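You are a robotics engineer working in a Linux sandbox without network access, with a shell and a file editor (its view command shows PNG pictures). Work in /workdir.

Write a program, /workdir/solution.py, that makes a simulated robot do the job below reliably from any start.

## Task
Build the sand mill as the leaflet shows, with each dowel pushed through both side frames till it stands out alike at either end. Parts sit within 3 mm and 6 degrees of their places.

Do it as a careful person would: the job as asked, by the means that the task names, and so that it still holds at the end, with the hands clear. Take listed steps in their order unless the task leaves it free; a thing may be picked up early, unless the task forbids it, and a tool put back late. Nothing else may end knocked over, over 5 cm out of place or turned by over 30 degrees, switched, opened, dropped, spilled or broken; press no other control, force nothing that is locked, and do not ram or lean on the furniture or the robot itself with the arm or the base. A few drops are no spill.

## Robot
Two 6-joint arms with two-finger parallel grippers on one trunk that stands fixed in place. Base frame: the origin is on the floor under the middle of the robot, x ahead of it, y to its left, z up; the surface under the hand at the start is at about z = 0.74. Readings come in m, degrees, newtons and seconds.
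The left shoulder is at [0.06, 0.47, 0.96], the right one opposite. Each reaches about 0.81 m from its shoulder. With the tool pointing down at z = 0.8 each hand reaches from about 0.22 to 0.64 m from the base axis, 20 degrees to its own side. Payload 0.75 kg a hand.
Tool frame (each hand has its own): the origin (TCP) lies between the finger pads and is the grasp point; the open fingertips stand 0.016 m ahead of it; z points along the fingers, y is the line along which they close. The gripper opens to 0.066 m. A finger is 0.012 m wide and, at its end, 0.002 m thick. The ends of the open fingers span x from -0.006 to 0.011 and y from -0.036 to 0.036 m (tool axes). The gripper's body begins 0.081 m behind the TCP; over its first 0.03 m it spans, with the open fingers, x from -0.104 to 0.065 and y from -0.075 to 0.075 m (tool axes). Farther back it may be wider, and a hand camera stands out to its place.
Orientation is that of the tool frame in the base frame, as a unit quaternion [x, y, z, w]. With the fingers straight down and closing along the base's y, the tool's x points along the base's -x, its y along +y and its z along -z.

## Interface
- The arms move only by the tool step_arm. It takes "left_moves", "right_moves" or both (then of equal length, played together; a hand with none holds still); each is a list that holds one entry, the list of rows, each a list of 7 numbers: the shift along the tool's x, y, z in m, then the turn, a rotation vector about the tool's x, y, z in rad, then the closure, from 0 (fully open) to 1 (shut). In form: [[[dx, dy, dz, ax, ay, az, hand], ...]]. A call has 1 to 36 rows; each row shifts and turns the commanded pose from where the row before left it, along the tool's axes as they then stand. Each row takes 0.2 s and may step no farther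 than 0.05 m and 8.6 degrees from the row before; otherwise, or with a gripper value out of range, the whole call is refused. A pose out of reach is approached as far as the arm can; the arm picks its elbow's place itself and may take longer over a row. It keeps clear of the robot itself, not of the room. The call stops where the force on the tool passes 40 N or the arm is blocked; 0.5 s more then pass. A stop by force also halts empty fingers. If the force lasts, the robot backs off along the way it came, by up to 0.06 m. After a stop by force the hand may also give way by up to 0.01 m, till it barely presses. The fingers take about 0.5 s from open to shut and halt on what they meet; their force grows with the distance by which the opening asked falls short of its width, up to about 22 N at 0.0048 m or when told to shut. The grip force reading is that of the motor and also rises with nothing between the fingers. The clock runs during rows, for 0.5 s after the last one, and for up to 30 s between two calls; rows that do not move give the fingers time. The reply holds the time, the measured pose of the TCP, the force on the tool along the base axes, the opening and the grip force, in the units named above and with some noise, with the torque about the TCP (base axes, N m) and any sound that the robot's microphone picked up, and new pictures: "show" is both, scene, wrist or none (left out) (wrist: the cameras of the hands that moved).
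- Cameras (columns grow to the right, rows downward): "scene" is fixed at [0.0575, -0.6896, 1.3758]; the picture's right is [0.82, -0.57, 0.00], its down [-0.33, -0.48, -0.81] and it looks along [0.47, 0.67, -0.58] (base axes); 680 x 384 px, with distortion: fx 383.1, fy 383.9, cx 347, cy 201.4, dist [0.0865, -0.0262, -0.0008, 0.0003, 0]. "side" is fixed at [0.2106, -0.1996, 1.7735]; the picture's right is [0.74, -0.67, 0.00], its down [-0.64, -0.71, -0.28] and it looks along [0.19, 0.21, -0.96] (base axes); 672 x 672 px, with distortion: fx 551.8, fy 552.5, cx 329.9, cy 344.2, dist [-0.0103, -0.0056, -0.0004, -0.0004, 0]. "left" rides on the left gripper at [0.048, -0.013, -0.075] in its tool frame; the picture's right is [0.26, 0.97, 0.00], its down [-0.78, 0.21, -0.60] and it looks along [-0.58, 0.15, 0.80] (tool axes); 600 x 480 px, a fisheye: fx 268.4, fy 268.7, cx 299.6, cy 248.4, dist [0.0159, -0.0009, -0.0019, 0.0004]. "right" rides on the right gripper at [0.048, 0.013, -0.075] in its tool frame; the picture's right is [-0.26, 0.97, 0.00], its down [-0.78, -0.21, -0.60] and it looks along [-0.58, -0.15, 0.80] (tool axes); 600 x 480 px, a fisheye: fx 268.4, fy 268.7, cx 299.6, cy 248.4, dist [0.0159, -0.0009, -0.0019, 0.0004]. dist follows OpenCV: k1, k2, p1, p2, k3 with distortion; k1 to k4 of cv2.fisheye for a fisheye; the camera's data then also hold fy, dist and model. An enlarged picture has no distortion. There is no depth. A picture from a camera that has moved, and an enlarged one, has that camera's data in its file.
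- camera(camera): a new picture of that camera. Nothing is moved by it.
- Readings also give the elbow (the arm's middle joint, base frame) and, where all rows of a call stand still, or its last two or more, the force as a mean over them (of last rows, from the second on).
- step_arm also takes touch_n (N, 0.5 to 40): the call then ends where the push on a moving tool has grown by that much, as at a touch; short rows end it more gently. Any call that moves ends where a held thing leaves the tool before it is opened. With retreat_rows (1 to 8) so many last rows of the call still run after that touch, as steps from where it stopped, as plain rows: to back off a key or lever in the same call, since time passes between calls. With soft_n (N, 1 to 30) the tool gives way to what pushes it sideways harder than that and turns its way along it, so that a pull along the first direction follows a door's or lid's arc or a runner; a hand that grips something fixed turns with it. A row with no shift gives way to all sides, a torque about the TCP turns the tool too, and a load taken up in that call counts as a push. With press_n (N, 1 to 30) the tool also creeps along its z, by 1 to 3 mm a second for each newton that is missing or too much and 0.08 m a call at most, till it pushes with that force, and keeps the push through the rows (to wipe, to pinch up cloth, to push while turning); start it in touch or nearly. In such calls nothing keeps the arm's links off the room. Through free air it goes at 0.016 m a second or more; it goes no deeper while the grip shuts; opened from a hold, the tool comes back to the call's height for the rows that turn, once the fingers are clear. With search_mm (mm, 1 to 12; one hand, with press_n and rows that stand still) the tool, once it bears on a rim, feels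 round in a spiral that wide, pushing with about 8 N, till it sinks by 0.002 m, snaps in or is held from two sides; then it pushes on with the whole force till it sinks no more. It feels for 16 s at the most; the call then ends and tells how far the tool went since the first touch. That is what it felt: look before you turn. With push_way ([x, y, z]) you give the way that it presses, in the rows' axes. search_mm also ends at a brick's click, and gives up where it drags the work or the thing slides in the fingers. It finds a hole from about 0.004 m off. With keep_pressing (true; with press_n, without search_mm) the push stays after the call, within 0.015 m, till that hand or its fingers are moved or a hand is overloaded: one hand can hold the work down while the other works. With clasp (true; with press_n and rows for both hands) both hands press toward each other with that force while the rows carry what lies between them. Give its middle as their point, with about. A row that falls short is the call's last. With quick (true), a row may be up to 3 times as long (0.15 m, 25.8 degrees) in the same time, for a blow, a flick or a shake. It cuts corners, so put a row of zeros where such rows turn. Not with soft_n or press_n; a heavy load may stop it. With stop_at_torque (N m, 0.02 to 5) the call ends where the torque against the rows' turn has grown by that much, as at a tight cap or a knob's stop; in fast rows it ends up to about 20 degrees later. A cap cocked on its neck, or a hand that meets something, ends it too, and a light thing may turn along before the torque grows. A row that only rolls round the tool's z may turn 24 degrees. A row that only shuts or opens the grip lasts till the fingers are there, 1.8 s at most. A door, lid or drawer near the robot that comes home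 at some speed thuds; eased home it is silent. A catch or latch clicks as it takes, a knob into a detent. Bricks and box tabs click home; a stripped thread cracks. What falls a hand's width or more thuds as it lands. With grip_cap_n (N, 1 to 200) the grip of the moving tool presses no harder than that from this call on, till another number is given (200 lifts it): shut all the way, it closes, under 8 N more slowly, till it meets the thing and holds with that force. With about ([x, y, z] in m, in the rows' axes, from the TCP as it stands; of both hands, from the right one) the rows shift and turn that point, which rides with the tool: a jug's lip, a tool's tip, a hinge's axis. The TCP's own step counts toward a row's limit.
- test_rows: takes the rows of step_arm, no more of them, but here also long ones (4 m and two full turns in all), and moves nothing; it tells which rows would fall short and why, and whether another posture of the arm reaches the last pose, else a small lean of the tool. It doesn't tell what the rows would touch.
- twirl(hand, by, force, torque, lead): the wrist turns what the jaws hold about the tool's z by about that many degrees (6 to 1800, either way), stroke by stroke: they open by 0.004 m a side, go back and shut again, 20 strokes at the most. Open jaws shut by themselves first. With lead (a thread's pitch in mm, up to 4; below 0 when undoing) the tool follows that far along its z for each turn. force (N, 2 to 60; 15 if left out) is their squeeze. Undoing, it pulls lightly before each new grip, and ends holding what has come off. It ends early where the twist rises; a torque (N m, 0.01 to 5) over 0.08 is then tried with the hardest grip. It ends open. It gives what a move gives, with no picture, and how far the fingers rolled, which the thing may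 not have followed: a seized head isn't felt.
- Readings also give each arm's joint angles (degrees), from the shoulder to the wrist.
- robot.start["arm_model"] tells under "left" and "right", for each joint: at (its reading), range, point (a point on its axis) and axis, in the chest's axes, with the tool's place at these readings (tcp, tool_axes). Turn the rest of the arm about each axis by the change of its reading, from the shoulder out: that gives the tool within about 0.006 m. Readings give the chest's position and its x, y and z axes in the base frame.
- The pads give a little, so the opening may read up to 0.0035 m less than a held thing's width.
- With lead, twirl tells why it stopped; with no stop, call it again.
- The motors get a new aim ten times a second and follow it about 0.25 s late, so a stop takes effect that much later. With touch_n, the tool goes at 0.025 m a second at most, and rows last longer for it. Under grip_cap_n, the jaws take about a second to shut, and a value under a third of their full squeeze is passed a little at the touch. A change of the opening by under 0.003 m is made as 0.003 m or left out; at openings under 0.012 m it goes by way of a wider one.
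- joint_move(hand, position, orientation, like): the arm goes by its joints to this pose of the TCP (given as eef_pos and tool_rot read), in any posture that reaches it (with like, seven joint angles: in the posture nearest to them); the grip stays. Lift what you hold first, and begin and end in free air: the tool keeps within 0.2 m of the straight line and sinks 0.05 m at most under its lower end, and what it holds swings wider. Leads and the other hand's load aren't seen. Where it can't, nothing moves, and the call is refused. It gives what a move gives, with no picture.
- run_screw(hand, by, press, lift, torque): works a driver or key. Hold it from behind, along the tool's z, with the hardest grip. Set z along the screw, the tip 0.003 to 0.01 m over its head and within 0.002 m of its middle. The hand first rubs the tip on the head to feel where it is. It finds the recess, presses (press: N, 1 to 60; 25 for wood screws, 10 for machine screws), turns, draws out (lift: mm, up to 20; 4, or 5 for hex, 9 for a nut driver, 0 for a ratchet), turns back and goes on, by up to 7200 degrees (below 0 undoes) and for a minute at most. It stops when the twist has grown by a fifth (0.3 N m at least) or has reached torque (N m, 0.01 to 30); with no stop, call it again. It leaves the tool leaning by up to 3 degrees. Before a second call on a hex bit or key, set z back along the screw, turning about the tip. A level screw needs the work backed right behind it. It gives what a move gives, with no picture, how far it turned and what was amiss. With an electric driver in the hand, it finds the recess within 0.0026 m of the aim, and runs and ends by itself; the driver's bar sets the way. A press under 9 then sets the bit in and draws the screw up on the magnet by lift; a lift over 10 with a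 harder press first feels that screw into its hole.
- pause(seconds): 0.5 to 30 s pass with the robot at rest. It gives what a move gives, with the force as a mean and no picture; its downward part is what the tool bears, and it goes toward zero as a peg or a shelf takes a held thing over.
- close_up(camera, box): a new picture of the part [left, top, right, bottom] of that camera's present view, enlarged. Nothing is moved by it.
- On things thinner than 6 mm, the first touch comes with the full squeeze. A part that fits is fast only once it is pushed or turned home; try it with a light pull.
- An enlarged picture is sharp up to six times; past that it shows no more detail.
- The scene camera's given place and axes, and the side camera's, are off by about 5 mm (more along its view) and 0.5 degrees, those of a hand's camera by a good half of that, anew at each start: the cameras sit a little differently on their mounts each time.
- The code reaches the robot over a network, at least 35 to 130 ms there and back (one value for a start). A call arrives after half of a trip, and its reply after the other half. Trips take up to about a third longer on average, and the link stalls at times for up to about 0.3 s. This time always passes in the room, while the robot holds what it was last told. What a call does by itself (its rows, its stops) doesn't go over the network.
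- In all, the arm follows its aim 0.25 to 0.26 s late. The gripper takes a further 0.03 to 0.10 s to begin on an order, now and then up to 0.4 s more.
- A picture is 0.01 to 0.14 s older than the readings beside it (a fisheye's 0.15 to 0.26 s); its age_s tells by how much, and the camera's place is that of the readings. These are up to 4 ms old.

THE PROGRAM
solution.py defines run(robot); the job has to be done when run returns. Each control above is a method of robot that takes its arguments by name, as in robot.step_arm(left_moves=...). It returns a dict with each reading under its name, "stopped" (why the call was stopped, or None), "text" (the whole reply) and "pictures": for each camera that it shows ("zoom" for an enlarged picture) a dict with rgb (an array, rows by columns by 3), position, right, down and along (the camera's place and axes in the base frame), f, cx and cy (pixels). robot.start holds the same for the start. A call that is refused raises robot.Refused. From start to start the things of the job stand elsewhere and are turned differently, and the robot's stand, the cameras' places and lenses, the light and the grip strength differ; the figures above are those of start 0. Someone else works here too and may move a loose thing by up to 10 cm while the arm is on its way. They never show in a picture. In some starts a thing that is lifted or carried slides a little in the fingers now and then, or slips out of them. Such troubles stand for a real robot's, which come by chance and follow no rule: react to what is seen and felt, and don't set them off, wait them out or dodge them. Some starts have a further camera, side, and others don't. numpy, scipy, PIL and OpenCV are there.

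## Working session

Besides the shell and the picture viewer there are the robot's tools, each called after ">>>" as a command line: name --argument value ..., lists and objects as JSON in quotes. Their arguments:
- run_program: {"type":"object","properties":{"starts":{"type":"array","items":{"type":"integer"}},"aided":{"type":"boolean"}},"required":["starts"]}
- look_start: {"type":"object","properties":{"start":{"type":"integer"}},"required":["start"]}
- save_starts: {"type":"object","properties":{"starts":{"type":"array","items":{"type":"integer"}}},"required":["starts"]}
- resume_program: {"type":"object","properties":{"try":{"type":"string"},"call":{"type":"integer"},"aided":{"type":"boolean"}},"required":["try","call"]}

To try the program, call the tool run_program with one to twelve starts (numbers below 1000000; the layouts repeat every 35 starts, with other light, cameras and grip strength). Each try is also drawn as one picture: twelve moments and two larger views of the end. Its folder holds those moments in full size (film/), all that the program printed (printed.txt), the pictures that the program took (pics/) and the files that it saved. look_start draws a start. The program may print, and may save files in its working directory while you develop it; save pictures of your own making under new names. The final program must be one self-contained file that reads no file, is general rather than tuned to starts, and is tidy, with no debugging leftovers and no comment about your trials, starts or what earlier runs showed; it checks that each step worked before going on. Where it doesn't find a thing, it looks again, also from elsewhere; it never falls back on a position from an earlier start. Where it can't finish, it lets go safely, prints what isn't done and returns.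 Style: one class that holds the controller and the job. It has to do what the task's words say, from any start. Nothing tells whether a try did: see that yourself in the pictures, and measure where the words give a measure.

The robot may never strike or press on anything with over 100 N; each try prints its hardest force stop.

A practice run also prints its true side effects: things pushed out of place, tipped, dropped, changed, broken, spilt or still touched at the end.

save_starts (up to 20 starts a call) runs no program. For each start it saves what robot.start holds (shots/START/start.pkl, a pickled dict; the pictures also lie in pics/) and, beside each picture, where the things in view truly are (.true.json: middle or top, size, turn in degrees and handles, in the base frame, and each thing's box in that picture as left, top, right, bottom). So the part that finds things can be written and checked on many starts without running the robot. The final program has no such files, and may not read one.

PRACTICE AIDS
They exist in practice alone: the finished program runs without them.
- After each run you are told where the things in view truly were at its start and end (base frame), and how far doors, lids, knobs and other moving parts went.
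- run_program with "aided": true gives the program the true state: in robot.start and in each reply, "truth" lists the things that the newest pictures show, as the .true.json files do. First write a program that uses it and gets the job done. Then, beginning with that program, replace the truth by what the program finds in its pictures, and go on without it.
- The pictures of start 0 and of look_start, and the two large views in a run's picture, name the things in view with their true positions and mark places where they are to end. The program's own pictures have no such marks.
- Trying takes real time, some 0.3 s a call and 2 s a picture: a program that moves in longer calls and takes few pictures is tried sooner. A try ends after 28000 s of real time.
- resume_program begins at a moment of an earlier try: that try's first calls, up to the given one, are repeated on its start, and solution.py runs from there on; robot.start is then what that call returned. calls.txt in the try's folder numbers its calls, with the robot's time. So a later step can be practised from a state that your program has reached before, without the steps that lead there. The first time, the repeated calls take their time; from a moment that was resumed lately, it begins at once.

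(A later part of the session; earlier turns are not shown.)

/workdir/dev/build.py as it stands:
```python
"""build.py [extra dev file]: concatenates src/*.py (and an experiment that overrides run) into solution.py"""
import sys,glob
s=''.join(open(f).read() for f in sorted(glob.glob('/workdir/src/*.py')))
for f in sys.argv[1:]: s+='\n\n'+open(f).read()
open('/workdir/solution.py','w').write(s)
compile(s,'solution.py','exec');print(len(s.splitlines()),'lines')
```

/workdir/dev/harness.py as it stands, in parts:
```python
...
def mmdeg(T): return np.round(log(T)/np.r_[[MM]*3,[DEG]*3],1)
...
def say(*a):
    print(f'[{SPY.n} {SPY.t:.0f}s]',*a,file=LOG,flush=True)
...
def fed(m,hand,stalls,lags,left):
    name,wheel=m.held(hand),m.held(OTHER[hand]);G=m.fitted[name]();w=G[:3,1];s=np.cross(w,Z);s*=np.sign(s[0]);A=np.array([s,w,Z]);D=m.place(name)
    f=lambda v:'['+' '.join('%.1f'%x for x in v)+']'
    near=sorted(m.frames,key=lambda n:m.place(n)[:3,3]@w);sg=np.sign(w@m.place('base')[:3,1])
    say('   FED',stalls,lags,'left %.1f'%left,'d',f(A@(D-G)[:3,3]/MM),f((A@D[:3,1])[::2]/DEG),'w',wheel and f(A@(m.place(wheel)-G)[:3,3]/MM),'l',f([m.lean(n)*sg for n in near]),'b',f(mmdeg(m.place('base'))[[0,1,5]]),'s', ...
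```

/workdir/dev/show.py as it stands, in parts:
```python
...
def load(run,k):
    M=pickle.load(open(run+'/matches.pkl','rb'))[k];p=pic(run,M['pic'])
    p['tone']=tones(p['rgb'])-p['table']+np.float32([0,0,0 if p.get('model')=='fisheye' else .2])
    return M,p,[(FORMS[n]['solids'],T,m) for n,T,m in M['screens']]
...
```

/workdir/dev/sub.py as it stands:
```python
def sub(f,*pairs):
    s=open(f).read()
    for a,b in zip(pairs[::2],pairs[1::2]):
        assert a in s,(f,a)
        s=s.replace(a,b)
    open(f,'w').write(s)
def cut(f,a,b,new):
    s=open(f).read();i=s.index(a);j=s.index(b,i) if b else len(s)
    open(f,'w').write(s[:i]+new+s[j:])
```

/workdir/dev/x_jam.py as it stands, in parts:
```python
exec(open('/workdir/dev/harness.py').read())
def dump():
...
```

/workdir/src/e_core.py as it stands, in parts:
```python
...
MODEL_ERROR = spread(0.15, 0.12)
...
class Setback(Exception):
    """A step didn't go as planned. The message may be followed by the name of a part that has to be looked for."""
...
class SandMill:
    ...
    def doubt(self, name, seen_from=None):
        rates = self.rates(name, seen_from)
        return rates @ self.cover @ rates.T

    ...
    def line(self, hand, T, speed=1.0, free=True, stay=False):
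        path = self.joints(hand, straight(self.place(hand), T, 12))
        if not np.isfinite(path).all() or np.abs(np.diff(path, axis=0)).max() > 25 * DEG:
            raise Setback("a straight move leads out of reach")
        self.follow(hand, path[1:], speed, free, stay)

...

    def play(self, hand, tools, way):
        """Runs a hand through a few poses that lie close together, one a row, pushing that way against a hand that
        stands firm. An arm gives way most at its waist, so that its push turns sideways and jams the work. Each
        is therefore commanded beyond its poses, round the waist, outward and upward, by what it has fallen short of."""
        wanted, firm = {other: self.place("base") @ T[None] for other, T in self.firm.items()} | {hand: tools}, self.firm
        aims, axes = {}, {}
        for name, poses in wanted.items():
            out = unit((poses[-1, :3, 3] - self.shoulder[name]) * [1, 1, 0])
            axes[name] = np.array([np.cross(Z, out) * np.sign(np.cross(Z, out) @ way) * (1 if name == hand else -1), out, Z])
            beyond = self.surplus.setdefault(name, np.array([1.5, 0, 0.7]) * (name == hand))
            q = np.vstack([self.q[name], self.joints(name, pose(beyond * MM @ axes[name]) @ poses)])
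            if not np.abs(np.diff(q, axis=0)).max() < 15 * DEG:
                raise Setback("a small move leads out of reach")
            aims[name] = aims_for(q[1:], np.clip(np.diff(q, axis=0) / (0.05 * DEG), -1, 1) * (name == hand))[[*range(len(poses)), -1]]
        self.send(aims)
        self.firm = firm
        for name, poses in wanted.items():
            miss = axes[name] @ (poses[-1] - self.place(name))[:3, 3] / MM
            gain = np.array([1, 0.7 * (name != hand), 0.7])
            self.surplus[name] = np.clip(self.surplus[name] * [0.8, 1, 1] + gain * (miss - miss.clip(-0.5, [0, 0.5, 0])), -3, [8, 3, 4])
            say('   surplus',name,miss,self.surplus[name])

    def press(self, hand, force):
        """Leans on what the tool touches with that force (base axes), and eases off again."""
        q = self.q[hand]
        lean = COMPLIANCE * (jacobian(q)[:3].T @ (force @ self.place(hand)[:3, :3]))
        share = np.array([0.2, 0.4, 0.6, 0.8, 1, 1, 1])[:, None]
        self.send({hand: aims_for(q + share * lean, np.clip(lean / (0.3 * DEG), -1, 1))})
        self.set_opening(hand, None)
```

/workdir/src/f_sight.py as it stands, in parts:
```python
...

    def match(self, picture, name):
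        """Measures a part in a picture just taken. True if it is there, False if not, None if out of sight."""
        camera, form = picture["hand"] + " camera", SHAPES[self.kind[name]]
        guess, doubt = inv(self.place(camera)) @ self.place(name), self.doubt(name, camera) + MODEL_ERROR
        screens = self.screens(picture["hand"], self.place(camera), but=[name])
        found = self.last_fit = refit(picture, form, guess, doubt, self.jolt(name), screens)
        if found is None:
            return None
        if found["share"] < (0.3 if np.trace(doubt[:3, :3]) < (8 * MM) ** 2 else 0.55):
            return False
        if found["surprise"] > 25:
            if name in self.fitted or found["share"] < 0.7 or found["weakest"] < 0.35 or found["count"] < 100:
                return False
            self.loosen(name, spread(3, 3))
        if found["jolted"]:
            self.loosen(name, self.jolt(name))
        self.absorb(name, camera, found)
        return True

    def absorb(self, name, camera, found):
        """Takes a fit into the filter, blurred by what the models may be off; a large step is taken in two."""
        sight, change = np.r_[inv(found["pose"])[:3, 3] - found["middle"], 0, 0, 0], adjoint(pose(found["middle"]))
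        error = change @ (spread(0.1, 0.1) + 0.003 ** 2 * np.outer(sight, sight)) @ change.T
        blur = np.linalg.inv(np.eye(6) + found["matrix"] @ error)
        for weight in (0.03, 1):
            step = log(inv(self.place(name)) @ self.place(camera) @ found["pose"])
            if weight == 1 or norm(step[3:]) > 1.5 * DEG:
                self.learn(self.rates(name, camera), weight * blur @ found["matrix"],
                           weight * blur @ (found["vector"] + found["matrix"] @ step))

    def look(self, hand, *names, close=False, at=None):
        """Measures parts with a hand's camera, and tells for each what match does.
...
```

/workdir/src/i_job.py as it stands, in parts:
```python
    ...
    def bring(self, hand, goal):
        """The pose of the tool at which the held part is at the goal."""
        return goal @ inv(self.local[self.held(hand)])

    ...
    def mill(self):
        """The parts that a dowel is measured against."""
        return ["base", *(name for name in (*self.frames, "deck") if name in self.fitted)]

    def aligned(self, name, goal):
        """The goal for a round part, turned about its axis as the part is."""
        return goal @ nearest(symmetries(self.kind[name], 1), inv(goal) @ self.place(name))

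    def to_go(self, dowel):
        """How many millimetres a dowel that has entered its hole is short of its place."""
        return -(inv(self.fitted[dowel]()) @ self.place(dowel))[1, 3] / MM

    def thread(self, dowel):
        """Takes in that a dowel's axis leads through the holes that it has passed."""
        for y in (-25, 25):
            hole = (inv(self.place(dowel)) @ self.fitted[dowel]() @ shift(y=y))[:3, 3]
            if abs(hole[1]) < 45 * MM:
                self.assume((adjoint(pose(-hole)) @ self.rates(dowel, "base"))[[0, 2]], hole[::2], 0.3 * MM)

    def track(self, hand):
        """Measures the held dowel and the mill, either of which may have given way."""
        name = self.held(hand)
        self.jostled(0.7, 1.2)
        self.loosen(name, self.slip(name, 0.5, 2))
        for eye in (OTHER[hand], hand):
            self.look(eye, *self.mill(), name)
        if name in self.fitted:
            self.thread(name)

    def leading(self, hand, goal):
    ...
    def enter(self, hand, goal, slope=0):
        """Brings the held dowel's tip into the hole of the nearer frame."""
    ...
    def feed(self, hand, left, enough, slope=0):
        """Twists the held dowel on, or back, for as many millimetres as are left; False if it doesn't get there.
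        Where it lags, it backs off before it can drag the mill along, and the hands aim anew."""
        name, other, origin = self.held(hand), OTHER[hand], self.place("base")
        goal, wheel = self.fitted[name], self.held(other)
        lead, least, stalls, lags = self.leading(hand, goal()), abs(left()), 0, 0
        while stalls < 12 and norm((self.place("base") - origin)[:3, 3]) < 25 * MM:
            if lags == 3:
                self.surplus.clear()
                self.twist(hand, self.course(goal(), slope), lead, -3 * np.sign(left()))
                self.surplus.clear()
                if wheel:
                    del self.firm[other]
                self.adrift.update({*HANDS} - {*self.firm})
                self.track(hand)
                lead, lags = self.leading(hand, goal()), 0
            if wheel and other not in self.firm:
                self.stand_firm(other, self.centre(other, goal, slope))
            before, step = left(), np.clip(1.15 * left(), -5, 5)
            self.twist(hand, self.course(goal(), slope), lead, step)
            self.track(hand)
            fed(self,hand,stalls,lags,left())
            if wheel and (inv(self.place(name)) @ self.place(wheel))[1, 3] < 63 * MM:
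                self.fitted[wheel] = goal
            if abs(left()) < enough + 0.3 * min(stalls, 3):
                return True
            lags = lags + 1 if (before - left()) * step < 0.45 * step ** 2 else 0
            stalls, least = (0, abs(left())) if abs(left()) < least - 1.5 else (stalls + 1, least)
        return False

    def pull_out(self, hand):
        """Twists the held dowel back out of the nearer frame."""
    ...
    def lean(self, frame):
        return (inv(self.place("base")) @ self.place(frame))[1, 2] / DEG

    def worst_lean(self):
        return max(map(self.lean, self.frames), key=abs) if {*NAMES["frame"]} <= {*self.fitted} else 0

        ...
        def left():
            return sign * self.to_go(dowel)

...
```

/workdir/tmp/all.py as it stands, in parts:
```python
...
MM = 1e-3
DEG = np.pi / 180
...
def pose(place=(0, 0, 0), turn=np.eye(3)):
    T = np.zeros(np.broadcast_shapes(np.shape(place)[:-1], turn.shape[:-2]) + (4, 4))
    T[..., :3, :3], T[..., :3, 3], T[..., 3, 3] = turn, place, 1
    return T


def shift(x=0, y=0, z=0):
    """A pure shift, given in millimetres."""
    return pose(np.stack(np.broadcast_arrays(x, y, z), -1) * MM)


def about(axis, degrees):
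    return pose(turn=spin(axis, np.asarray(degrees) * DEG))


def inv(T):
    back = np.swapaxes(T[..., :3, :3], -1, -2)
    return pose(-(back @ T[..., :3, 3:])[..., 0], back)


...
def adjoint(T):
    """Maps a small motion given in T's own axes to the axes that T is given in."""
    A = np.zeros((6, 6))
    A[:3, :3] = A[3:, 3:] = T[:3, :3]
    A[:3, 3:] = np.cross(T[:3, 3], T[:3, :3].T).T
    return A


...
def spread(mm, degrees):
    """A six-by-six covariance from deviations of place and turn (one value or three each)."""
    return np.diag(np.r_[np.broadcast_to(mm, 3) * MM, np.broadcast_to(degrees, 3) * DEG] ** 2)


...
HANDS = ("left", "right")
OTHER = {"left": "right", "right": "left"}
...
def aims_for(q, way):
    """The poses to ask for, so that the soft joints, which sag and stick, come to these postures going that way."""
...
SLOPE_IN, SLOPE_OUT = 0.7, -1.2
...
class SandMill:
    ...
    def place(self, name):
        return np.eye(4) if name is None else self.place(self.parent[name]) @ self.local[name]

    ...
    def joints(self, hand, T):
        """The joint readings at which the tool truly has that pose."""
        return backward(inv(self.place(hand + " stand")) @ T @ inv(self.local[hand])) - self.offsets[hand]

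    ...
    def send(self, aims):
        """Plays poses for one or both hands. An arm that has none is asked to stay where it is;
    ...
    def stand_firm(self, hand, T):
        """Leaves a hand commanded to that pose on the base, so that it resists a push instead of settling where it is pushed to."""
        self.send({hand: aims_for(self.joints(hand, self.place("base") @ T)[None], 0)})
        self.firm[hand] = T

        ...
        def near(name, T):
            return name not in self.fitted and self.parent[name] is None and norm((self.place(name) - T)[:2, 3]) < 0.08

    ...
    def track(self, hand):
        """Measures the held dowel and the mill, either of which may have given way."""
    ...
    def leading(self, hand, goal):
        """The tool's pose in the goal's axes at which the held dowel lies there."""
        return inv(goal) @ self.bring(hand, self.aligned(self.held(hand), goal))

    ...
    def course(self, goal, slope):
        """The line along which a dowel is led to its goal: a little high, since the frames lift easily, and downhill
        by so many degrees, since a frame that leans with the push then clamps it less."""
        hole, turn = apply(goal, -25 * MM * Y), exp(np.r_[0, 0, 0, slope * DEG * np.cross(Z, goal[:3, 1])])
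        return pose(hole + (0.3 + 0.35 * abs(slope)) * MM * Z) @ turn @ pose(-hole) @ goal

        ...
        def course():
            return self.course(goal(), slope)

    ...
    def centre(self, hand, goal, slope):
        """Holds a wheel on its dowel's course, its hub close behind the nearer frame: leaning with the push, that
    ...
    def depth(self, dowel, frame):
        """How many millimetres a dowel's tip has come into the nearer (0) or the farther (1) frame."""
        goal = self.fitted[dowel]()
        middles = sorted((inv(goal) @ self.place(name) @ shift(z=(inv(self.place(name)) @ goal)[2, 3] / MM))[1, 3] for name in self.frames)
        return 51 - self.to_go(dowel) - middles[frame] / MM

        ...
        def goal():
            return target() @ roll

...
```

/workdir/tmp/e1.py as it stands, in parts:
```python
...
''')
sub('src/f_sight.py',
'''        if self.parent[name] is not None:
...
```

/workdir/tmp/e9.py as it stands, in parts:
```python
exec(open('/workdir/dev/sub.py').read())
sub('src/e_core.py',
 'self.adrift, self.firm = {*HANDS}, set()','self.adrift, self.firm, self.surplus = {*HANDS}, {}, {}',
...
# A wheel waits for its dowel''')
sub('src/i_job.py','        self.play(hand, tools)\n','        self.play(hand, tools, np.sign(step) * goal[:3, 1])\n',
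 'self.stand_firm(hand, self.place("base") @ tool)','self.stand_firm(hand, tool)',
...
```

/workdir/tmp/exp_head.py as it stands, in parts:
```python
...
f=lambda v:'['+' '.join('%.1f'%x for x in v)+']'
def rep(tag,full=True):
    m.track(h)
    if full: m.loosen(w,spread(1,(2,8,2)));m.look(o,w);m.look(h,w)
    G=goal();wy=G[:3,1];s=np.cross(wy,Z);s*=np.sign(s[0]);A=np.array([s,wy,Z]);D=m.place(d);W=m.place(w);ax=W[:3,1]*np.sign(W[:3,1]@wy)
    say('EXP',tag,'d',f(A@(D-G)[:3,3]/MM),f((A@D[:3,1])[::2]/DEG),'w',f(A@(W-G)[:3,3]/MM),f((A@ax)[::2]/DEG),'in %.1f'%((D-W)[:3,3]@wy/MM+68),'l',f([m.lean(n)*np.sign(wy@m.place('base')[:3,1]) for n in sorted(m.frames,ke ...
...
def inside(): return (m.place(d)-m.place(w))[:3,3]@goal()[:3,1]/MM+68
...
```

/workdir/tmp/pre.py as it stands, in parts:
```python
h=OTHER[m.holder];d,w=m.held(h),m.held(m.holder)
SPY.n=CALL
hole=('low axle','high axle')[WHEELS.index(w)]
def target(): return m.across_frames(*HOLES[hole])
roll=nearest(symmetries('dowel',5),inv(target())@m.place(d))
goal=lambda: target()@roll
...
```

```bash
cd /workdir; grep -E "EXP|centred|FAILED" runs/064_start83/log.txt | cut -c1-170; tail -3 runs/064_start83/printed.txt; cat > tmp/s21.py <<'EOF'
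import pickle,numpy as np,sys
np.set_printoptions(precision=2,suppress=True,linewidth=200)
TQ=pickle.load(open(f'runs/{sys.argv[1]}/tq.pkl','rb'))
for i in(0,1):
    print(TQ[0][i][0])
    T=np.array([t[i][1] for t in TQ]);E=np.degrees(np.array([t[i][3]-t[i][4] for t in TQ]))
    for t,e in zip(T,E): print(t,e)
    print('deg/Nm',[round(np.polyfit(T[:,j],E[:,j],1)[0],2) for j in range(6)],[round(np.corrcoef(T[:,j],E[:,j])[0,1],2) for j in range(6)])
EOF
python3 tmp/s21.py 064_start83
```

```text
[631 919s]    centred 0.7 [-0.  0.  0.] [ 0.31  0.49 -0.26]
[636 920s] EXP start d [-0.4 -72.6 0.6] [0.7 -0.2] w [0.3 -0.7 0.6] [0.0 -0.9] in -3.8 l [0.0 0.0] b [377.4 95.1 1.2] g [-0.7 -50.7 1.3] s
[642 924s] EXP p+0.0 y+0.0 d [-0.2 -71.7 0.6] [0.4 -1.8] w [2.3 -0.5 0.9] [-0.0 -0.9] in -3.1 l [1.1 0.4] b [377.5 95.2 1.2] g [-0.5 -50.6 1.0] s [1.2 0.0 0.7] [2.7 0.0 0
[647 928s] EXP p+0.0 y+0.0 d [0.3 -70.7 0.7] [0.3 -0.5] w [2.6 -0.3 0.8] [0.2 -0.9] in -2.5 l [2.1 0.8] b [378.1 95.0 1.4] g [-0.7 -50.6 1.1] s [2.6 0.0 1.1] [4.0 0.1 0.0
[652 932s] EXP p+0.0 y+0.0 d [0.5 -69.7 0.8] [-0.3 -0.8] w [2.1 0.2 0.7] [0.2 -1.0] in -2.0 l [2.3 0.4] b [378.2 94.6 1.5] g [-0.8 -50.6 1.1] s [3.2 0.0 0.6] [3.5 0.5 0.0
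[657 935s] EXP p+2.0 y+0.0 d [1.3 -69.4 0.9] [-0.3 -1.3] w [3.8 -0.1 5.4] [0.1 0.8] in -1.4 l [2.1 0.2] b [378.7 94.7 1.8] g [-0.9 -50.5 0.8] s [4.6 0.0 0.7] [4.9 0.0 -2.
[662 939s] EXP p+2.0 y+0.0 d [0.8 -69.1 0.4] [0.0 -0.5] w [2.6 0.1 5.3] [0.3 0.8] in -1.2 l [1.5 0.3] b [379.5 94.7 2.0] g [-0.5 -50.3 0.6] s [4.5 0.0 1.8] [3.7 0.0 -2.2]
[667 943s] EXP p+2.0 y+0.0 d [0.9 -68.3 0.5] [-0.2 -0.7] w [3.2 0.3 5.3] [-0.1 0.8] in -0.6 l [1.4 0.2] b [379.6 94.7 2.1] g [-0.7 -50.4 0.8] s [3.6 0.0 1.4] [3.8 0.1 -2.
[672 947s] EXP p-1.5 y+0.0 d [0.9 -67.8 0.1] [-0.4 0.0] w [3.2 0.1 -2.1] [-0.0 -2.0] in 0.1 l [1.2 0.3] b [379.6 94.3 2.1] g [-1.1 -50.6 1.1] s [3.6 0.0 1.8] [3.1 0.0 1.9
[677 951s] EXP p-1.5 y+0.0 d [0.5 -68.0 -0.0] [-0.2 0.2] w [3.1 0.1 -2.4] [0.1 -2.3] in -0.1 l [1.5 0.5] b [379.6 94.4 2.1] g [-1.2 -50.7 1.1] s [3.4 0.0 1.6] [3.7 0.0 1.
[682 954s] EXP p-1.5 y+0.0 d [0.1 -67.7 0.7] [0.0 -0.7] w [2.8 -0.2 -2.0] [0.2 -2.4] in 0.5 l [1.8 0.7] b [379.5 94.0 2.3] g [-1.1 -50.7 1.1] s [2.5 0.0 0.9] [3.2 0.1 2.0
[687 958s] EXP p+2.0 y+0.0 d [0.9 -67.2 0.8] [-0.1 -1.1] w [2.9 0.7 4.2] [-0.2 0.9] in 0.2 l [2.3 0.8] b [380.0 94.3 2.5] g [-0.4 -50.4 0.7] s [3.8 0.0 1.4] [4.9 1.2 -1.4
[692 962s] EXP p+2.0 y+0.0 d [0.6 -65.9 -0.2] [0.3 0.3] w [3.0 0.9 4.4] [0.2 1.0] in 1.2 l [1.8 0.2] b [380.1 94.1 2.6] g [-0.8 -50.6 1.2] s [3.8 0.0 2.2] [3.7 0.7 -1.6]
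[697 966s] EXP p+2.0 y+0.0 d [1.0 -66.3 0.0] [-0.1 -0.2] w [3.1 -0.3 4.7] [-0.2 1.0] in 2.0 l [1.8 0.2] b [379.6 94.2 2.6] g [-0.8 -50.7 1.4] s [3.6 0.0 1.7] [3.2 0.3 -1.
[702 970s] EXP p-1.5 y+0.0 d [0.4 -66.3 -0.1] [-0.0 0.0] w [1.7 -0.2 -2.0] [0.0 -2.0] in 1.8 l [1.4 0.4] b [380.1 93.9 2.6] g [-0.7 -50.5 1.1] s [3.7 0.0 2.1] [2.5 0.0 1.
[707 974s] EXP p-1.5 y+0.0 d [0.3 -66.2 0.7] [-0.0 -0.8] w [1.7 0.0 -1.8] [-0.0 -2.2] in 1.7 l [1.2 0.1] b [380.1 94.0 2.5] g [-0.6 -50.5 1.0] s [2.9 0.0 1.2] [2.1 0.2 1.
[712 977s] EXP p-1.5 y+0.0 d [0.3 -66.2 0.5] [-0.0 -0.6] w [2.2 -0.2 -1.3] [-0.1 -2.1] in 2.0 l [1.3 0.5] b [379.8 94.1 2.6] g [-0.5 -50.4 0.9] s [2.5 0.0 1.8] [2.5 0.3 1
right
[-0.17 -0.2   0.47 -0.07  0.02  0.02] [-0.08  0.95 -0.93 -0.95  0.43  0.87]
[-0.02 -0.44  0.32 -0.02  0.1   0.05] [ 0.11  0.72 -0.67 -0.76  0.29  0.89]
[-0.14  0.45  1.08 -0.27 -0.06  0.02] [ 0.3   0.9  -0.68  0.08  0.01  0.18]
[-0.29 -0.26  0.88 -0.29  0.14 -0.02] [ 0.39  0.91 -0.51  0.65  0.21 -0.39]
[ 0.05  0.07  1.45 -0.39  0.26 -0.01] [ 0.37  0.75 -0.84 -0.52  0.22  1.03]
[ 0.4   0.41  1.2  -0.34  0.19 -0.01] [ 0.27  0.83 -0.74 -0.15  0.22  0.67]
[-0.22 -0.04  0.95 -0.26  0.11  0.01] [ 0.22  0.87 -0.97 -0.5   0.42  1.15]
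[ 0.12  0.05  0.88 -0.23  0.18  0.02] [ 0.24  0.82 -0.84 -0.36  0.26  0.76]
[-0.06  0.29  1.03 -0.24  0.02  0.03] [ 0.13  1.06 -0.99 -0.2   0.37  0.65]
[-0.21  0.26  1.43 -0.41  0.17 -0.03] [ 0.35  0.58 -0.42 -0.11 -0.04  0.81]
[-0.68 -0.59  0.62 -0.2   0.11 -0.06] [ 0.3   0.79 -1.07 -0.82  0.27  1.25]
[-0.38  0.38  0.95 -0.2  -0.03  0.04] [ 0.33  0.85 -1.   -0.5   0.11  0.77]
[-0.05  0.44  1.13 -0.31 -0.02  0.02] [ 0.32  0.79 -1.03 -0.66  0.18  1.23]
[-0.1  -0.19  0.73 -0.2   0.12 -0.01] [ 0.23  1.   -1.04 -0.3   0.2   0.86]
[ 0.   -0.8   0.14 -0.04  0.24 -0.03] [ 0.18  0.79 -0.95 -0.63  0.16  1.26]
deg/Nm [np.float64(-0.07), np.float64(0.02), np.float64(0.16), np.float64(-1.76), np.float64(0.01), np.float64(-1.54)] [np.float64(-0.15), np.float64(0.06), np.float64(0.3), np.float64(-0.51), np.float64(0.01), np.float64(-0.1)]
left
[ 0.14  1.16  0.84  0.04  0.15 -0.02] [-0.25  0.04 -0.07 -0.22 -0.02 -0.12]
[0.64 0.65 0.51 0.3  0.12 0.04] [-0.37  0.04 -0.03 -0.31 -0.13 -0.16]
[0.52 0.45 0.83 0.26 0.43 0.02] [-0.29  0.18 -0.29 -0.34  0.05 -0.29]
[0.05 0.89 1.31 0.09 0.65 0.05] [-0.46  0.49 -0.05 -0.34 -0.18 -0.26]
[0.48 0.44 1.23 0.22 0.75 0.02] [-0.33  0.48 -0.06 -0.29 -0.16 -0.45]
[0.55 0.4  1.15 0.25 0.73 0.04] [-0.38  0.62 -0.36 -0.2   0.14 -0.14]
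[ 0.37 -0.14 -0.49  0.23 -0.2   0.09] [-0.13 -0.46  0.2  -0.63 -0.11  0.09]
[0.31 0.01 0.02 0.17 0.05 0.04] [-0.35 -0.37  0.07 -0.28 -0.04 -0.19]
[-0.22  0.36  0.08 -0.04 -0.1   0.04] [-0.27 -0.3  -0.07 -0.3   0.06 -0.12]
[0.09 0.79 1.82 0.12 0.99 0.06] [-0.44  0.74 -0.8  -0.39  0.32 -0.03]
[0.43 0.64 1.59 0.24 0.88 0.07] [-0.24  0.73 -0.69 -0.53  0.37  0.07]
[0.01 0.79 1.33 0.06 0.64 0.03] [-0.38  0.43 -0.2  -0.01 -0.11 -0.17]
[ 0.45  0.02 -0.53  0.22 -0.32  0.04] [-0.12 -0.48  0.27 -0.48 -0.32  0.16]
[ 0.46  0.17 -0.46  0.23 -0.36  0.03] [-0.14 -0.35  0.15 -0.31 -0.31 -0.01]
[ 0.61  0.54  0.14  0.31 -0.08  0.02] [-0.22 -0.35  0.2  -0.23 -0.42 -0.01]
deg/Nm [np.float64(0.13), np.float64(0.8), np.float64(-0.33), np.float64(-0.42), np.float64(0.32), np.float64(2.63)] [np.float64(0.3), np.float64(0.63), np.float64(-0.83), np.float64(-0.3), np.float64(0.66), np.float64(0.41)]
```

```bash
cd /workdir && cat >> tmp/exp_head.py <<'EOF'
def play2(tools,hold_beyond):
    aims={}
    q=np.vstack([m.q[h],m.joints(h,tools)]);aims[h]=aims_for(q[1:],np.clip(np.diff(q,axis=0)/(.05*DEG),-1,1))[[*range(len(tools)),-1]]
    q=m.joints(o,m.place('base')@post);q[0]+=hold_beyond;aims[o]=aims_for(q[None],0)
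    m.send(aims);m.firm={o:post}
def frame_slip():
    return m.depth(d,0)
BEY=[0.]
def cycle(step,dx=0,dz=0,swing=12,wob=0,n=12,turns=1):
    G=m.course(goal(),SLOPE_IN);share=np.linspace(0,1,n+1)[1:];wy=G[:3,1];s=np.cross(wy,Z)
    along=(inv(G)@m.place(h)@inv(lead))[1,3]/MM+step*(.3+.7*share);a=2*np.pi*turns*share;env=np.minimum(1,4*np.minimum(share,1-share))
    off=((dx+wob*env*np.cos(a))[:,None]*s+(dz+wob*env*np.sin(a))[:,None]*Z)*MM
    before=frame_slip();play2(pose(off)@G@shift(y=along)@about(1,swing*np.sin(2*np.pi*share))@lead,BEY[0])
    BEY[0]=np.clip(.7*BEY[0]+.8*(m.joints(o,m.place('base')@post)[0]-m.q[o][0]),-1.2*DEG,1.2*DEG)
    F=[np.array(m.reply[k+'_ft_force'])@np.array([s,wy,Z]).T for k in(h,o)];miss=np.array([s,wy,Z])@(m.place(h)-G@shift(y=along[-1])@lead)[:3,3]/MM
    m.track(h);slip=frame_slip()-before
    rep(f'x{dx:+d} z{dz:+d} sw{swing} wb{wob} SLIP {slip:.1f} miss {f(miss)} F {f(F[0])} {f(F[1])} by {BEY[0]/DEG:.2f}',False)
    return slip
EOF
sed -i 's/^    m.track(h)$/    if full: m.track(h)/' tmp/exp_head.py
cat > tmp/exp.py <<'EOF'
exec(open('/workdir/tmp/exp_head.py').read())
post=m.centre(o,goal,SLOPE_IN);m.stand_firm(o,post);lead=m.leading(h,goal());rep('start')
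for dx,dz in [(2,0),(2,0),(0,0),(0,3),(0,3),(0,-2),(0,-2),(-3,0),(-3,0),(2,0),(2,0),(-3,3),(-3,3),(0,-2),(0,-2),(-3,0),(-3,0),(2,0),(2,0),(0,3),(0,3),(-3,0),(-3,0)]:
    cycle(3,dx,dz)
    if inside()>38: break
EOF
python3 dev/build.py dev/x_jam.py
```

```text
2861 lines
```

>>> resume_program --try "058_start83" --call 620

```text
start 83: the program ran to its end; ended at 1008 s after 87 calls; force stops 0; side effects: sand mill red wheel is still touched; sand mill dowel is still touched; picture: runs/065_start83/film.png
truly, at the start (base frame, m): mill base middle [0.55, 0.104, 0.749], turned -64.0 degrees; catch tray middle [0.356, 0.36, 0.753], turned -54.0 degrees; side frame middle [0.541, 0.398, 0.836], turned -90.0 degrees; side frame middle [0.487, 0.398, 0.836], turned -90.0 degrees; paddle wheel middle [0.349, -0.323, 0.768], turned 47.0 degrees; paddle wheel middle [0.476, -0.216, 0.772], turned -90.0 degrees; dowel middle [0.358, -0.048, 0.755], turned -87.0 degrees; dowel middle [0.361, -0.092, 0.755], turned -87.0 degrees; dowel middle [0.364, -0.136, 0.755], turned -87.0 degrees; dowel middle [0.366, -0.18, 0.755], turned -87.0 degrees; top deck middle [0.658, -0.143, 0.755], turned -118.0 degrees; sand hopper middle [0.304, 0.482, 0.762], turned 166.0 degrees; sand sieve middle [0.66, 0.311, 0.75], turned 2.0 degrees; dowel rest middle [0.362, -0.114, 0.748], turned -87.0 degrees; frame rack middle [0.514, 0.398, 0.749], turned -90.0 degrees; wheel cradle middle [0.476, -0.167, 0.745], turned -90.0 degrees
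truly, at the end (base frame, m): mill base middle [0.38, 0.094, 0.749], turned 1.0 degrees; catch tray middle [0.381, 0.093, 0.759], turned -179.0 degrees; side frame middle [0.382, 0.067, 0.839], turned 1.0 degrees; side frame middle [0.38, 0.119, 0.836], turned 1.0 degrees; paddle wheel middle [0.405, 0.095, 0.812], turned 5.0 degrees; paddle wheel middle [0.356, 0.092, 0.856], turned -178.0 degrees; dowel middle [0.405, 0.095, 0.813], turned -179.0 degrees; dowel middle [0.357, 0.038, 0.855], turned -179.0 degrees; dowel middle [0.364, -0.137, 0.755], turned -87.0 degrees; dowel middle [0.366, -0.181, 0.755], turned -87.0 degrees; top deck middle [0.658, -0.143, 0.755], turned -118.0 degrees; sand hopper middle [0.304, 0.482, 0.762], turned 166.0 degrees; sand sieve middle [0.66, 0.311, 0.75], turned 2.0 degrees; dowel rest middle [0.362, -0.114, 0.748], turned -87.0 degrees; wheel cradle middle [0.476, -0.167, 0.745], turned -90.0 degrees; deck rest middle [0.658, -0.143, 0.746], turned -118.0 degrees
```

```bash
cd /workdir; grep -E "EXP|centred|FAILED" runs/065_start83/log.txt | sed 's/ sw12 wb0//; s/ g \[.*//; s/^\[[^]]*\] EXP//' | cut -c1-200; tail -3 runs/065_start83/printed.txt
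```

```text
[632 921s]    centred 0.75 [ 0.1 -0.1  0.1] [0.65 0.58 0.56]
 start d [-0.5 -72.6 0.5] [0.6 -0.9] w [0.8 -0.6 1.4] [-0.1 -0.9] in -4.0 l [0.1 0.0] b [377.3 95.1 1.1]
 x+2 z+0 SLIP 3.8 miss [1.0 -0.2 -0.3] F [-2.4 -1.0 0.4] [2.1 -0.6 -0.4] by 0.00 d [0.2 -68.9 1.2] [-0.2 -1.3] w [0.1 0.3 1.4] [0.1 -0.8] in -1.3 l [-0.5 -0.4] b [377.6 95.1 1.2]
 x+2 z+0 SLIP 2.6 miss [0.3 -0.4 -0.0] F [-2.1 -1.5 1.4] [-0.3 0.4 -0.3] by 0.00 d [-0.0 -66.4 1.0] [-0.2 -1.2] w [0.2 -0.1 1.5] [0.1 -0.8] in 1.7 l [-0.4 -0.2] b [377.7 95.1 1.3]
 x+0 z+0 SLIP 1.0 miss [0.3 -1.2 0.3] F [-1.3 -1.4 0.7] [-0.2 -0.2 -2.0] by -0.07 d [0.1 -65.2 1.0] [0.1 -1.2] w [0.7 -0.2 1.5] [0.1 -0.8] in 3.0 l [0.2 0.1] b [377.9 95.1 1.3]
 x+0 z+3 SLIP 3.4 miss [-0.0 0.2 1.4] F [-1.9 -1.9 1.0] [-0.4 0.6 -0.6] by -0.08 d [-0.2 -61.9 1.5] [0.1 -2.1] w [0.4 -0.0 1.4] [0.2 -0.9] in 6.2 l [-0.1 -0.1] b [378.0 95.1 1.3]
 x+0 z+3 SLIP 2.7 miss [0.6 -1.0 2.0] F [-2.6 -1.5 0.7] [-1.3 0.1 -0.2] by 0.01 d [0.3 -59.4 1.8] [-0.2 -2.6] w [0.3 -0.5 1.4] [0.1 -1.0] in 9.0 l [-0.3 0.0] b [378.1 95.2 1.3]
 x+0 z-2 SLIP 1.8 miss [0.8 -1.1 -0.7] F [-1.2 -1.3 1.6] [-0.9 1.9 -1.9] by -0.06 d [0.6 -57.6 0.4] [-0.4 -0.5] w [0.5 -0.4 1.4] [0.0 -1.2] in 10.8 l [-0.3 0.0] b [378.0 95.4 1.4]
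 x+0 z-2 SLIP 0.6 miss [1.0 -2.1 -2.0] F [-2.5 -2.1 0.9] [0.2 0.8 -1.6] by -0.18 d [0.7 -56.9 -0.4] [-0.3 0.9] w [0.9 -0.0 1.3] [-0.1 -1.1] in 11.1 l [0.0 0.2] b [378.1 95.8 1.4]
 x-3 z+0 SLIP 0.2 miss [-0.1 -3.1 -0.6] F [-1.6 -1.9 1.9] [-0.9 0.9 -1.7] by -0.15 d [0.2 -56.8 0.1] [0.3 0.0] w [0.6 -0.3 1.2] [-0.0 -1.2] in 11.5 l [-0.1 0.2] b [377.9 96.0 1.3]
 x-3 z+0 SLIP 0.4 miss [-1.3 -2.6 -0.7] F [-1.7 -3.5 1.6] [-1.8 3.2 -2.3] by -0.00 d [-0.3 -56.1 -0.0] [0.0 0.5] w [-0.0 0.4 2.1] [0.1 -0.8] in 11.6 l [-0.0 -0.2] b [377.2 96.0 1.2]
 x+2 z+0 SLIP 0.4 miss [3.0 -1.4 -1.3] F [-3.6 -2.6 0.2] [-1.8 1.3 -0.6] by -0.24 d [1.8 -56.0 -0.3] [-0.4 0.0] w [2.0 0.2 2.3] [-0.1 -0.8] in 11.8 l [0.7 0.9] b [377.7 96.2 1.4]
 x+2 z+0 SLIP 0.6 miss [2.7 -2.6 -2.3] F [-2.6 -4.6 0.8] [-1.3 4.1 -1.3] by -0.35 d [2.1 -55.3 -0.5] [-0.6 0.9] w [2.2 0.3 2.6] [-0.2 -0.7] in 12.4 l [0.7 0.9] b [377.6 95.9 1.5]
 x-3 z+3 SLIP -0.1 miss [0.2 -4.0 1.4] F [-1.5 -2.7 0.8] [-0.8 3.8 -0.9] by -0.27 d [0.5 -55.2 0.9] [-0.1 -1.5] w [1.2 -0.1 2.8] [-0.1 -0.8] in 12.8 l [0.3 0.2] b [377.5 96.0 1.4]
 x-3 z+3 SLIP 0.6 miss [-0.5 -3.8 2.4] F [-1.9 -2.9 0.5] [-1.9 2.1 -0.8] by -0.14 d [-0.2 -55.2 1.2] [-0.0 -1.7] w [0.2 -0.3 2.1] [-0.0 -0.7] in 13.1 l [-0.5 0.1] b [377.5 96.0 1.3]
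 x+0 z-2 SLIP 0.4 miss [0.3 -2.5 -2.2] F [-0.8 -2.3 1.3] [-0.8 1.6 -2.1] by -0.08 d [0.2 -54.9 -0.8] [-0.0 1.6] w [0.4 0.1 2.1] [0.1 -0.8] in 13.0 l [-0.6 0.2] b [377.6 96.0 1.4]
 x+0 z-2 SLIP 0.6 miss [1.7 -2.2 -2.7] F [-1.8 -2.9 1.3] [-1.1 1.9 -1.0] by -0.09 d [1.2 -54.4 -1.0] [-0.4 1.7] w [1.4 0.1 2.2] [-0.0 -0.8] in 13.5 l [-0.5 0.3] b [377.5 96.3 1.4]
 x-3 z+0 SLIP 0.5 miss [-0.2 -2.9 -1.2] F [-1.7 -2.2 0.3] [-0.1 -0.8 -1.1] by -0.12 d [0.1 -54.0 -0.2] [0.5 0.8] w [0.7 0.3 1.8] [0.1 -0.8] in 13.7 l [-0.5 0.5] b [377.6 96.4 1.5]
 x-3 z+0 SLIP 0.1 miss [-1.3 -3.4 -0.5] F [0.4 -1.0 1.2] [-1.6 1.0 -1.5] by -0.10 d [-0.4 -53.8 -0.2] [0.2 1.0] w [0.2 0.5 1.8] [0.1 -0.9] in 13.8 l [-0.7 0.1] b [377.1 96.4 1.4]
 x+2 z+0 SLIP 0.5 miss [1.7 -2.3 -1.6] F [-1.2 -2.8 1.4] [-0.5 1.8 -2.5] by -0.22 d [0.6 -53.4 -0.6] [-0.2 1.3] w [0.5 0.8 1.8] [-0.0 -0.9] in 13.8 l [-0.6 0.4] b [377.6 96.5 1.6]
 x+2 z+0 SLIP 0.4 miss [2.0 -2.0 -1.2] F [-1.9 -3.7 0.6] [-1.0 2.4 -1.2] by -0.36 d [1.7 -53.1 -0.6] [-0.4 0.8] w [1.8 0.9 2.2] [-0.2 -0.8] in 14.0 l [-0.3 0.8] b [377.4 96.7 1.6]
 x+0 z+3 SLIP 0.2 miss [1.4 -3.2 1.2] F [-2.6 -3.0 1.9] [-0.6 3.0 -0.6] by -0.40 d [1.2 -52.9 0.4] [-0.3 -1.0] w [1.8 0.8 2.4] [-0.2 -0.8] in 14.2 l [-0.4 0.7] b [377.3 96.6 1.5]
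 x+0 z+3 SLIP 0.6 miss [1.7 -2.6 1.0] F [-1.9 -4.5 1.4] [-0.0 2.9 -1.2] by -0.44 d [1.1 -52.4 0.3] [-0.2 -0.9] w [1.5 1.2 2.4] [0.0 -0.7] in 14.5 l [-0.3 0.8] b [377.2 96.4 1.8]
 x-3 z+0 SLIP -0.3 miss [-0.8 -3.7 -1.6] F [-2.0 -3.7 1.4] [-0.9 2.8 -1.0] by -0.32 d [0.0 -52.7 -0.7] [0.1 1.7] w [0.1 0.5 2.1] [-0.1 -0.7] in 14.8 l [-0.8 0.3] b [377.3 96.7 1.4]
 x-3 z+0 SLIP 0.2 miss [-0.7 -3.3 -1.2] F [-1.6 -3.4 0.5] [-1.9 2.3 -0.5] by -0.18 d [-0.3 -52.8 -0.4] [0.3 1.3] w [0.2 0.2 2.1] [0.2 -0.8] in 15.0 l [-1.2 0.2] b [377.4 96.6 1.3]
```

```bash
cd /workdir && cat > tmp/e10.py <<'EOF'
exec(open('/workdir/dev/sub.py').read())
cut('src/e_core.py','    def play(self, hand, tools, way):','    def press(self','''    def play(self, hand, tools, way):
        """Runs a hand through a few poses that lie close together, one a row, pushing that way against a hand that
        stands firm. The joints give way, the waists most, which would turn the push aside and cock the work.
        Each joint is therefore commanded beyond its angle by what it has fallen short of, the push itself apart."""
        wanted, firm = {other: self.place("base") @ T[None] for other, T in self.firm.items()} | {hand: tools}, self.firm
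        aims = {}
        for name, poses in wanted.items():
            q = np.vstack([self.q[name], self.joints(name, poses)])
            if not np.abs(np.diff(q, axis=0)).max() < 15 * DEG:
                raise Setback("a small move leads out of reach")
            ways = np.clip(np.diff(q, axis=0) / (0.05 * DEG), -1, 1) * (name == hand)
            aims[name] = aims_for(q[1:] + self.surplus.get(name, 0), ways)[[*range(len(poses)), -1]]
        self.send(aims)
        self.firm = firm
        for name, poses in wanted.items():
            lag = (poses[-1] - self.place(name))[:3, 3] @ way * (name == hand)
            miss, aside = self.joints(name, pose(np.outer([0, -lag], way)) @ poses[-1]) - self.q[name]
            self.surplus[name] = np.clip(0.8 * self.surplus.get(name, 0) + np.r_[miss[0], 0.6 * aside[1:]], -0.8 * DEG, 0.8 * DEG)
            say('   surplus',name,miss/DEG,self.surplus[name]/DEG)

''')
sub('src/f_sight.py','''    def match(self, picture, name):''','''    def give(self, name):
        """The spread by which a held dowel may lift and tip the frames that it leads through, and the deck with them."""
        if name not in (*self.frames, "deck") or not {*map(self.held, HANDS)} & {*self.dowels} & {*self.fitted}:
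            return np.zeros((6, 6))
        change = adjoint(inv(self.place(name)) @ self.place("base"))
        return change @ spread((0.1, 0, 1.5), (0, 0.6, 0)) @ change.T

    def match(self, picture, name):''',
'self.doubt(name, camera) + MODEL_ERROR\n        screens','self.doubt(name, camera) + MODEL_ERROR + self.give(name)\n        screens',
'''0.003 ** 2 * np.outer(sight, sight)) @ change.T''','''0.003 ** 2 * np.outer(sight, sight)) @ change.T + self.give(name)''')
sub('src/i_job.py','''        for eye in (OTHER[hand], hand):
            self.look(eye, *self.mill(), name)
        if name in self.fitted:
            self.thread(name)
''','''        for eye in (OTHER[hand], hand):
            self.look(eye, *self.mill(), name)
''',
'before, step = left(), np.clip(1.15 * left(), -5, 5)','before, step = left(), np.sign(left()) * min(1.15 * abs(left()), 3 if lags else 4.5)')
sub('dev/harness.py',"""*[f(m.surplus[h]) for h in (hand,OTHER[hand]) if h in m.surplus])""","""*[f(m.surplus[h]/DEG) for h in (hand,OTHER[hand]) if h in m.surplus],lifted(m,near[0]))
def lifted(m,frame):
    f=next((x for x in MATCHES[::-1][:8] if x['name']==frame and x['out']),None)
    return f and 'up %.1f tip %.1f'%tuple(mmdeg(inv(f['guess'])@f['pose'])[[2,4]])""")
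EOF
python3 tmp/e10.py; cat dev/sub.py
cat > tmp/exp.py <<'EOF'
exec(open('/workdir/tmp/exp_head.py').read())
for loop in range(3):
    say('EXP loop',loop);t0=SPY.t
    ok=m.feed(h,lambda:m.to_go(d)-30,2,SLOPE_IN);say('EXP in',ok,round(SPY.t-t0));rep('in')
    t=m.robot.camera(camera='scene').get('truth') or []
    say('EXP truth',[(x['name'][-5:],x['centre']) for x in t if x['centre'][2]>.83])
    if not ok or loop==2: break
    t0=SPY.t;m.pull_out(h);say('EXP out',d not in m.fitted,round(SPY.t-t0))
    if d in m.fitted: break
    m.line(h,m.bring(h,m.aligned(d,goal()@shift(y=-90))),.3);m.look(o,*m.mill());say('EXP lean',[m.lean(n) for n in m.frames])
    if abs(m.worst_lean())>2: break
    m.centre(o,goal,SLOPE_IN);m.enter(h,goal,SLOPE_IN)
EOF
python3 dev/build.py dev/x_jam.py
```

```text
def sub(f,*pairs):
    s=open(f).read()
    for a,b in zip(pairs[::2],pairs[1::2]):
        assert a in s,(f,a)
        s=s.replace(a,b)
    open(f,'w').write(s)
def cut(f,a,b,new):
    s=open(f).read();i=s.index(a);j=s.index(b,i) if b else len(s)
    open(f,'w').write(s[:i]+new+s[j:])
2864 lines
```

>>> resume_program --try "058_start83" --call 620 --aided true

```text
start 83: the program ran to its end; ended at 1119 s after 184 calls; force stops 0; side effects: sand mill red wheel is still touched; sand mill dowel is still touched; picture: runs/066_start83/film.png
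truly, at the start (base frame, m): mill base middle [0.55, 0.104, 0.749], turned -64.0 degrees; catch tray middle [0.356, 0.36, 0.753], turned -54.0 degrees; side frame middle [0.541, 0.398, 0.836], turned -90.0 degrees; side frame middle [0.487, 0.398, 0.836], turned -90.0 degrees; paddle wheel middle [0.349, -0.323, 0.768], turned 47.0 degrees; paddle wheel middle [0.476, -0.216, 0.772], turned -90.0 degrees; dowel middle [0.358, -0.048, 0.755], turned -87.0 degrees; dowel middle [0.361, -0.092, 0.755], turned -87.0 degrees; dowel middle [0.364, -0.136, 0.755], turned -87.0 degrees; dowel middle [0.366, -0.18, 0.755], turned -87.0 degrees; top deck middle [0.658, -0.143, 0.755], turned -118.0 degrees; sand hopper middle [0.304, 0.482, 0.762], turned 166.0 degrees; sand sieve middle [0.66, 0.311, 0.75], turned 2.0 degrees; dowel rest middle [0.362, -0.114, 0.748], turned -87.0 degrees; frame rack middle [0.514, 0.398, 0.749], turned -90.0 degrees; wheel cradle middle [0.476, -0.167, 0.745], turned -90.0 degrees
truly, at the end (base frame, m): mill base middle [0.382, 0.07, 0.749], turned 8.0 degrees; catch tray middle [0.382, 0.07, 0.759], turned -172.0 degrees; side frame middle [0.387, 0.041, 0.839], turned 8.0 degrees; side frame middle [0.378, 0.095, 0.836], turned 8.0 degrees; paddle wheel middle [0.406, 0.075, 0.812], turned 12.0 degrees; paddle wheel middle [0.358, 0.064, 0.854], turned -171.0 degrees; dowel middle [0.406, 0.075, 0.813], turned -172.0 degrees; dowel middle [0.363, 0.027, 0.856], turned -173.0 degrees; dowel middle [0.364, -0.137, 0.755], turned -87.0 degrees; dowel middle [0.366, -0.181, 0.755], turned -87.0 degrees; top deck middle [0.658, -0.143, 0.755], turned -118.0 degrees; sand hopper middle [0.304, 0.482, 0.762], turned 166.0 degrees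; sand sieve middle [0.66, 0.311, 0.75], turned 2.0 degrees; dowel rest middle [0.362, -0.114, 0.748], turned -87.0 degrees; wheel cradle middle [0.476, -0.167, 0.745], turned -90.0 degrees; deck rest middle [0.658, -0.143, 0.746], turned -118.0 degrees
FAILED Setback('the arm stopped in row 3 (right hand): the held thing left the tool; the commanded pose is now the measured one')  self.course(goal(), slope), lead, step)
    ~~~~~~~~~~^^^^^^^^^^^^^^^^^^^^^^^^^^^^^^^^^^^^^^^^^^^^^^
  File "solution.py", line 2234, in twist
    self.play(hand, tools, np.sign(step) * goal[:3, 1])
    ~~~~~~~~~^^^^^^^^^^^^^^^^^^^^^^^^^^^^^^^^^^^^^^^^^^
  File "solution.py", line 1280, in play
    self.send(aims)
    ~~~~~~~~~^^^^^^
  File "<string>", line 70, in send
  File "solution.py", line 1215, in send
    raise Setback(f"the arm {self.reply['stopped']}")
<run_path>.Setback: the arm stopped in row 3 (right hand): the held thing left the tool; the commanded pose is now the measured one
```

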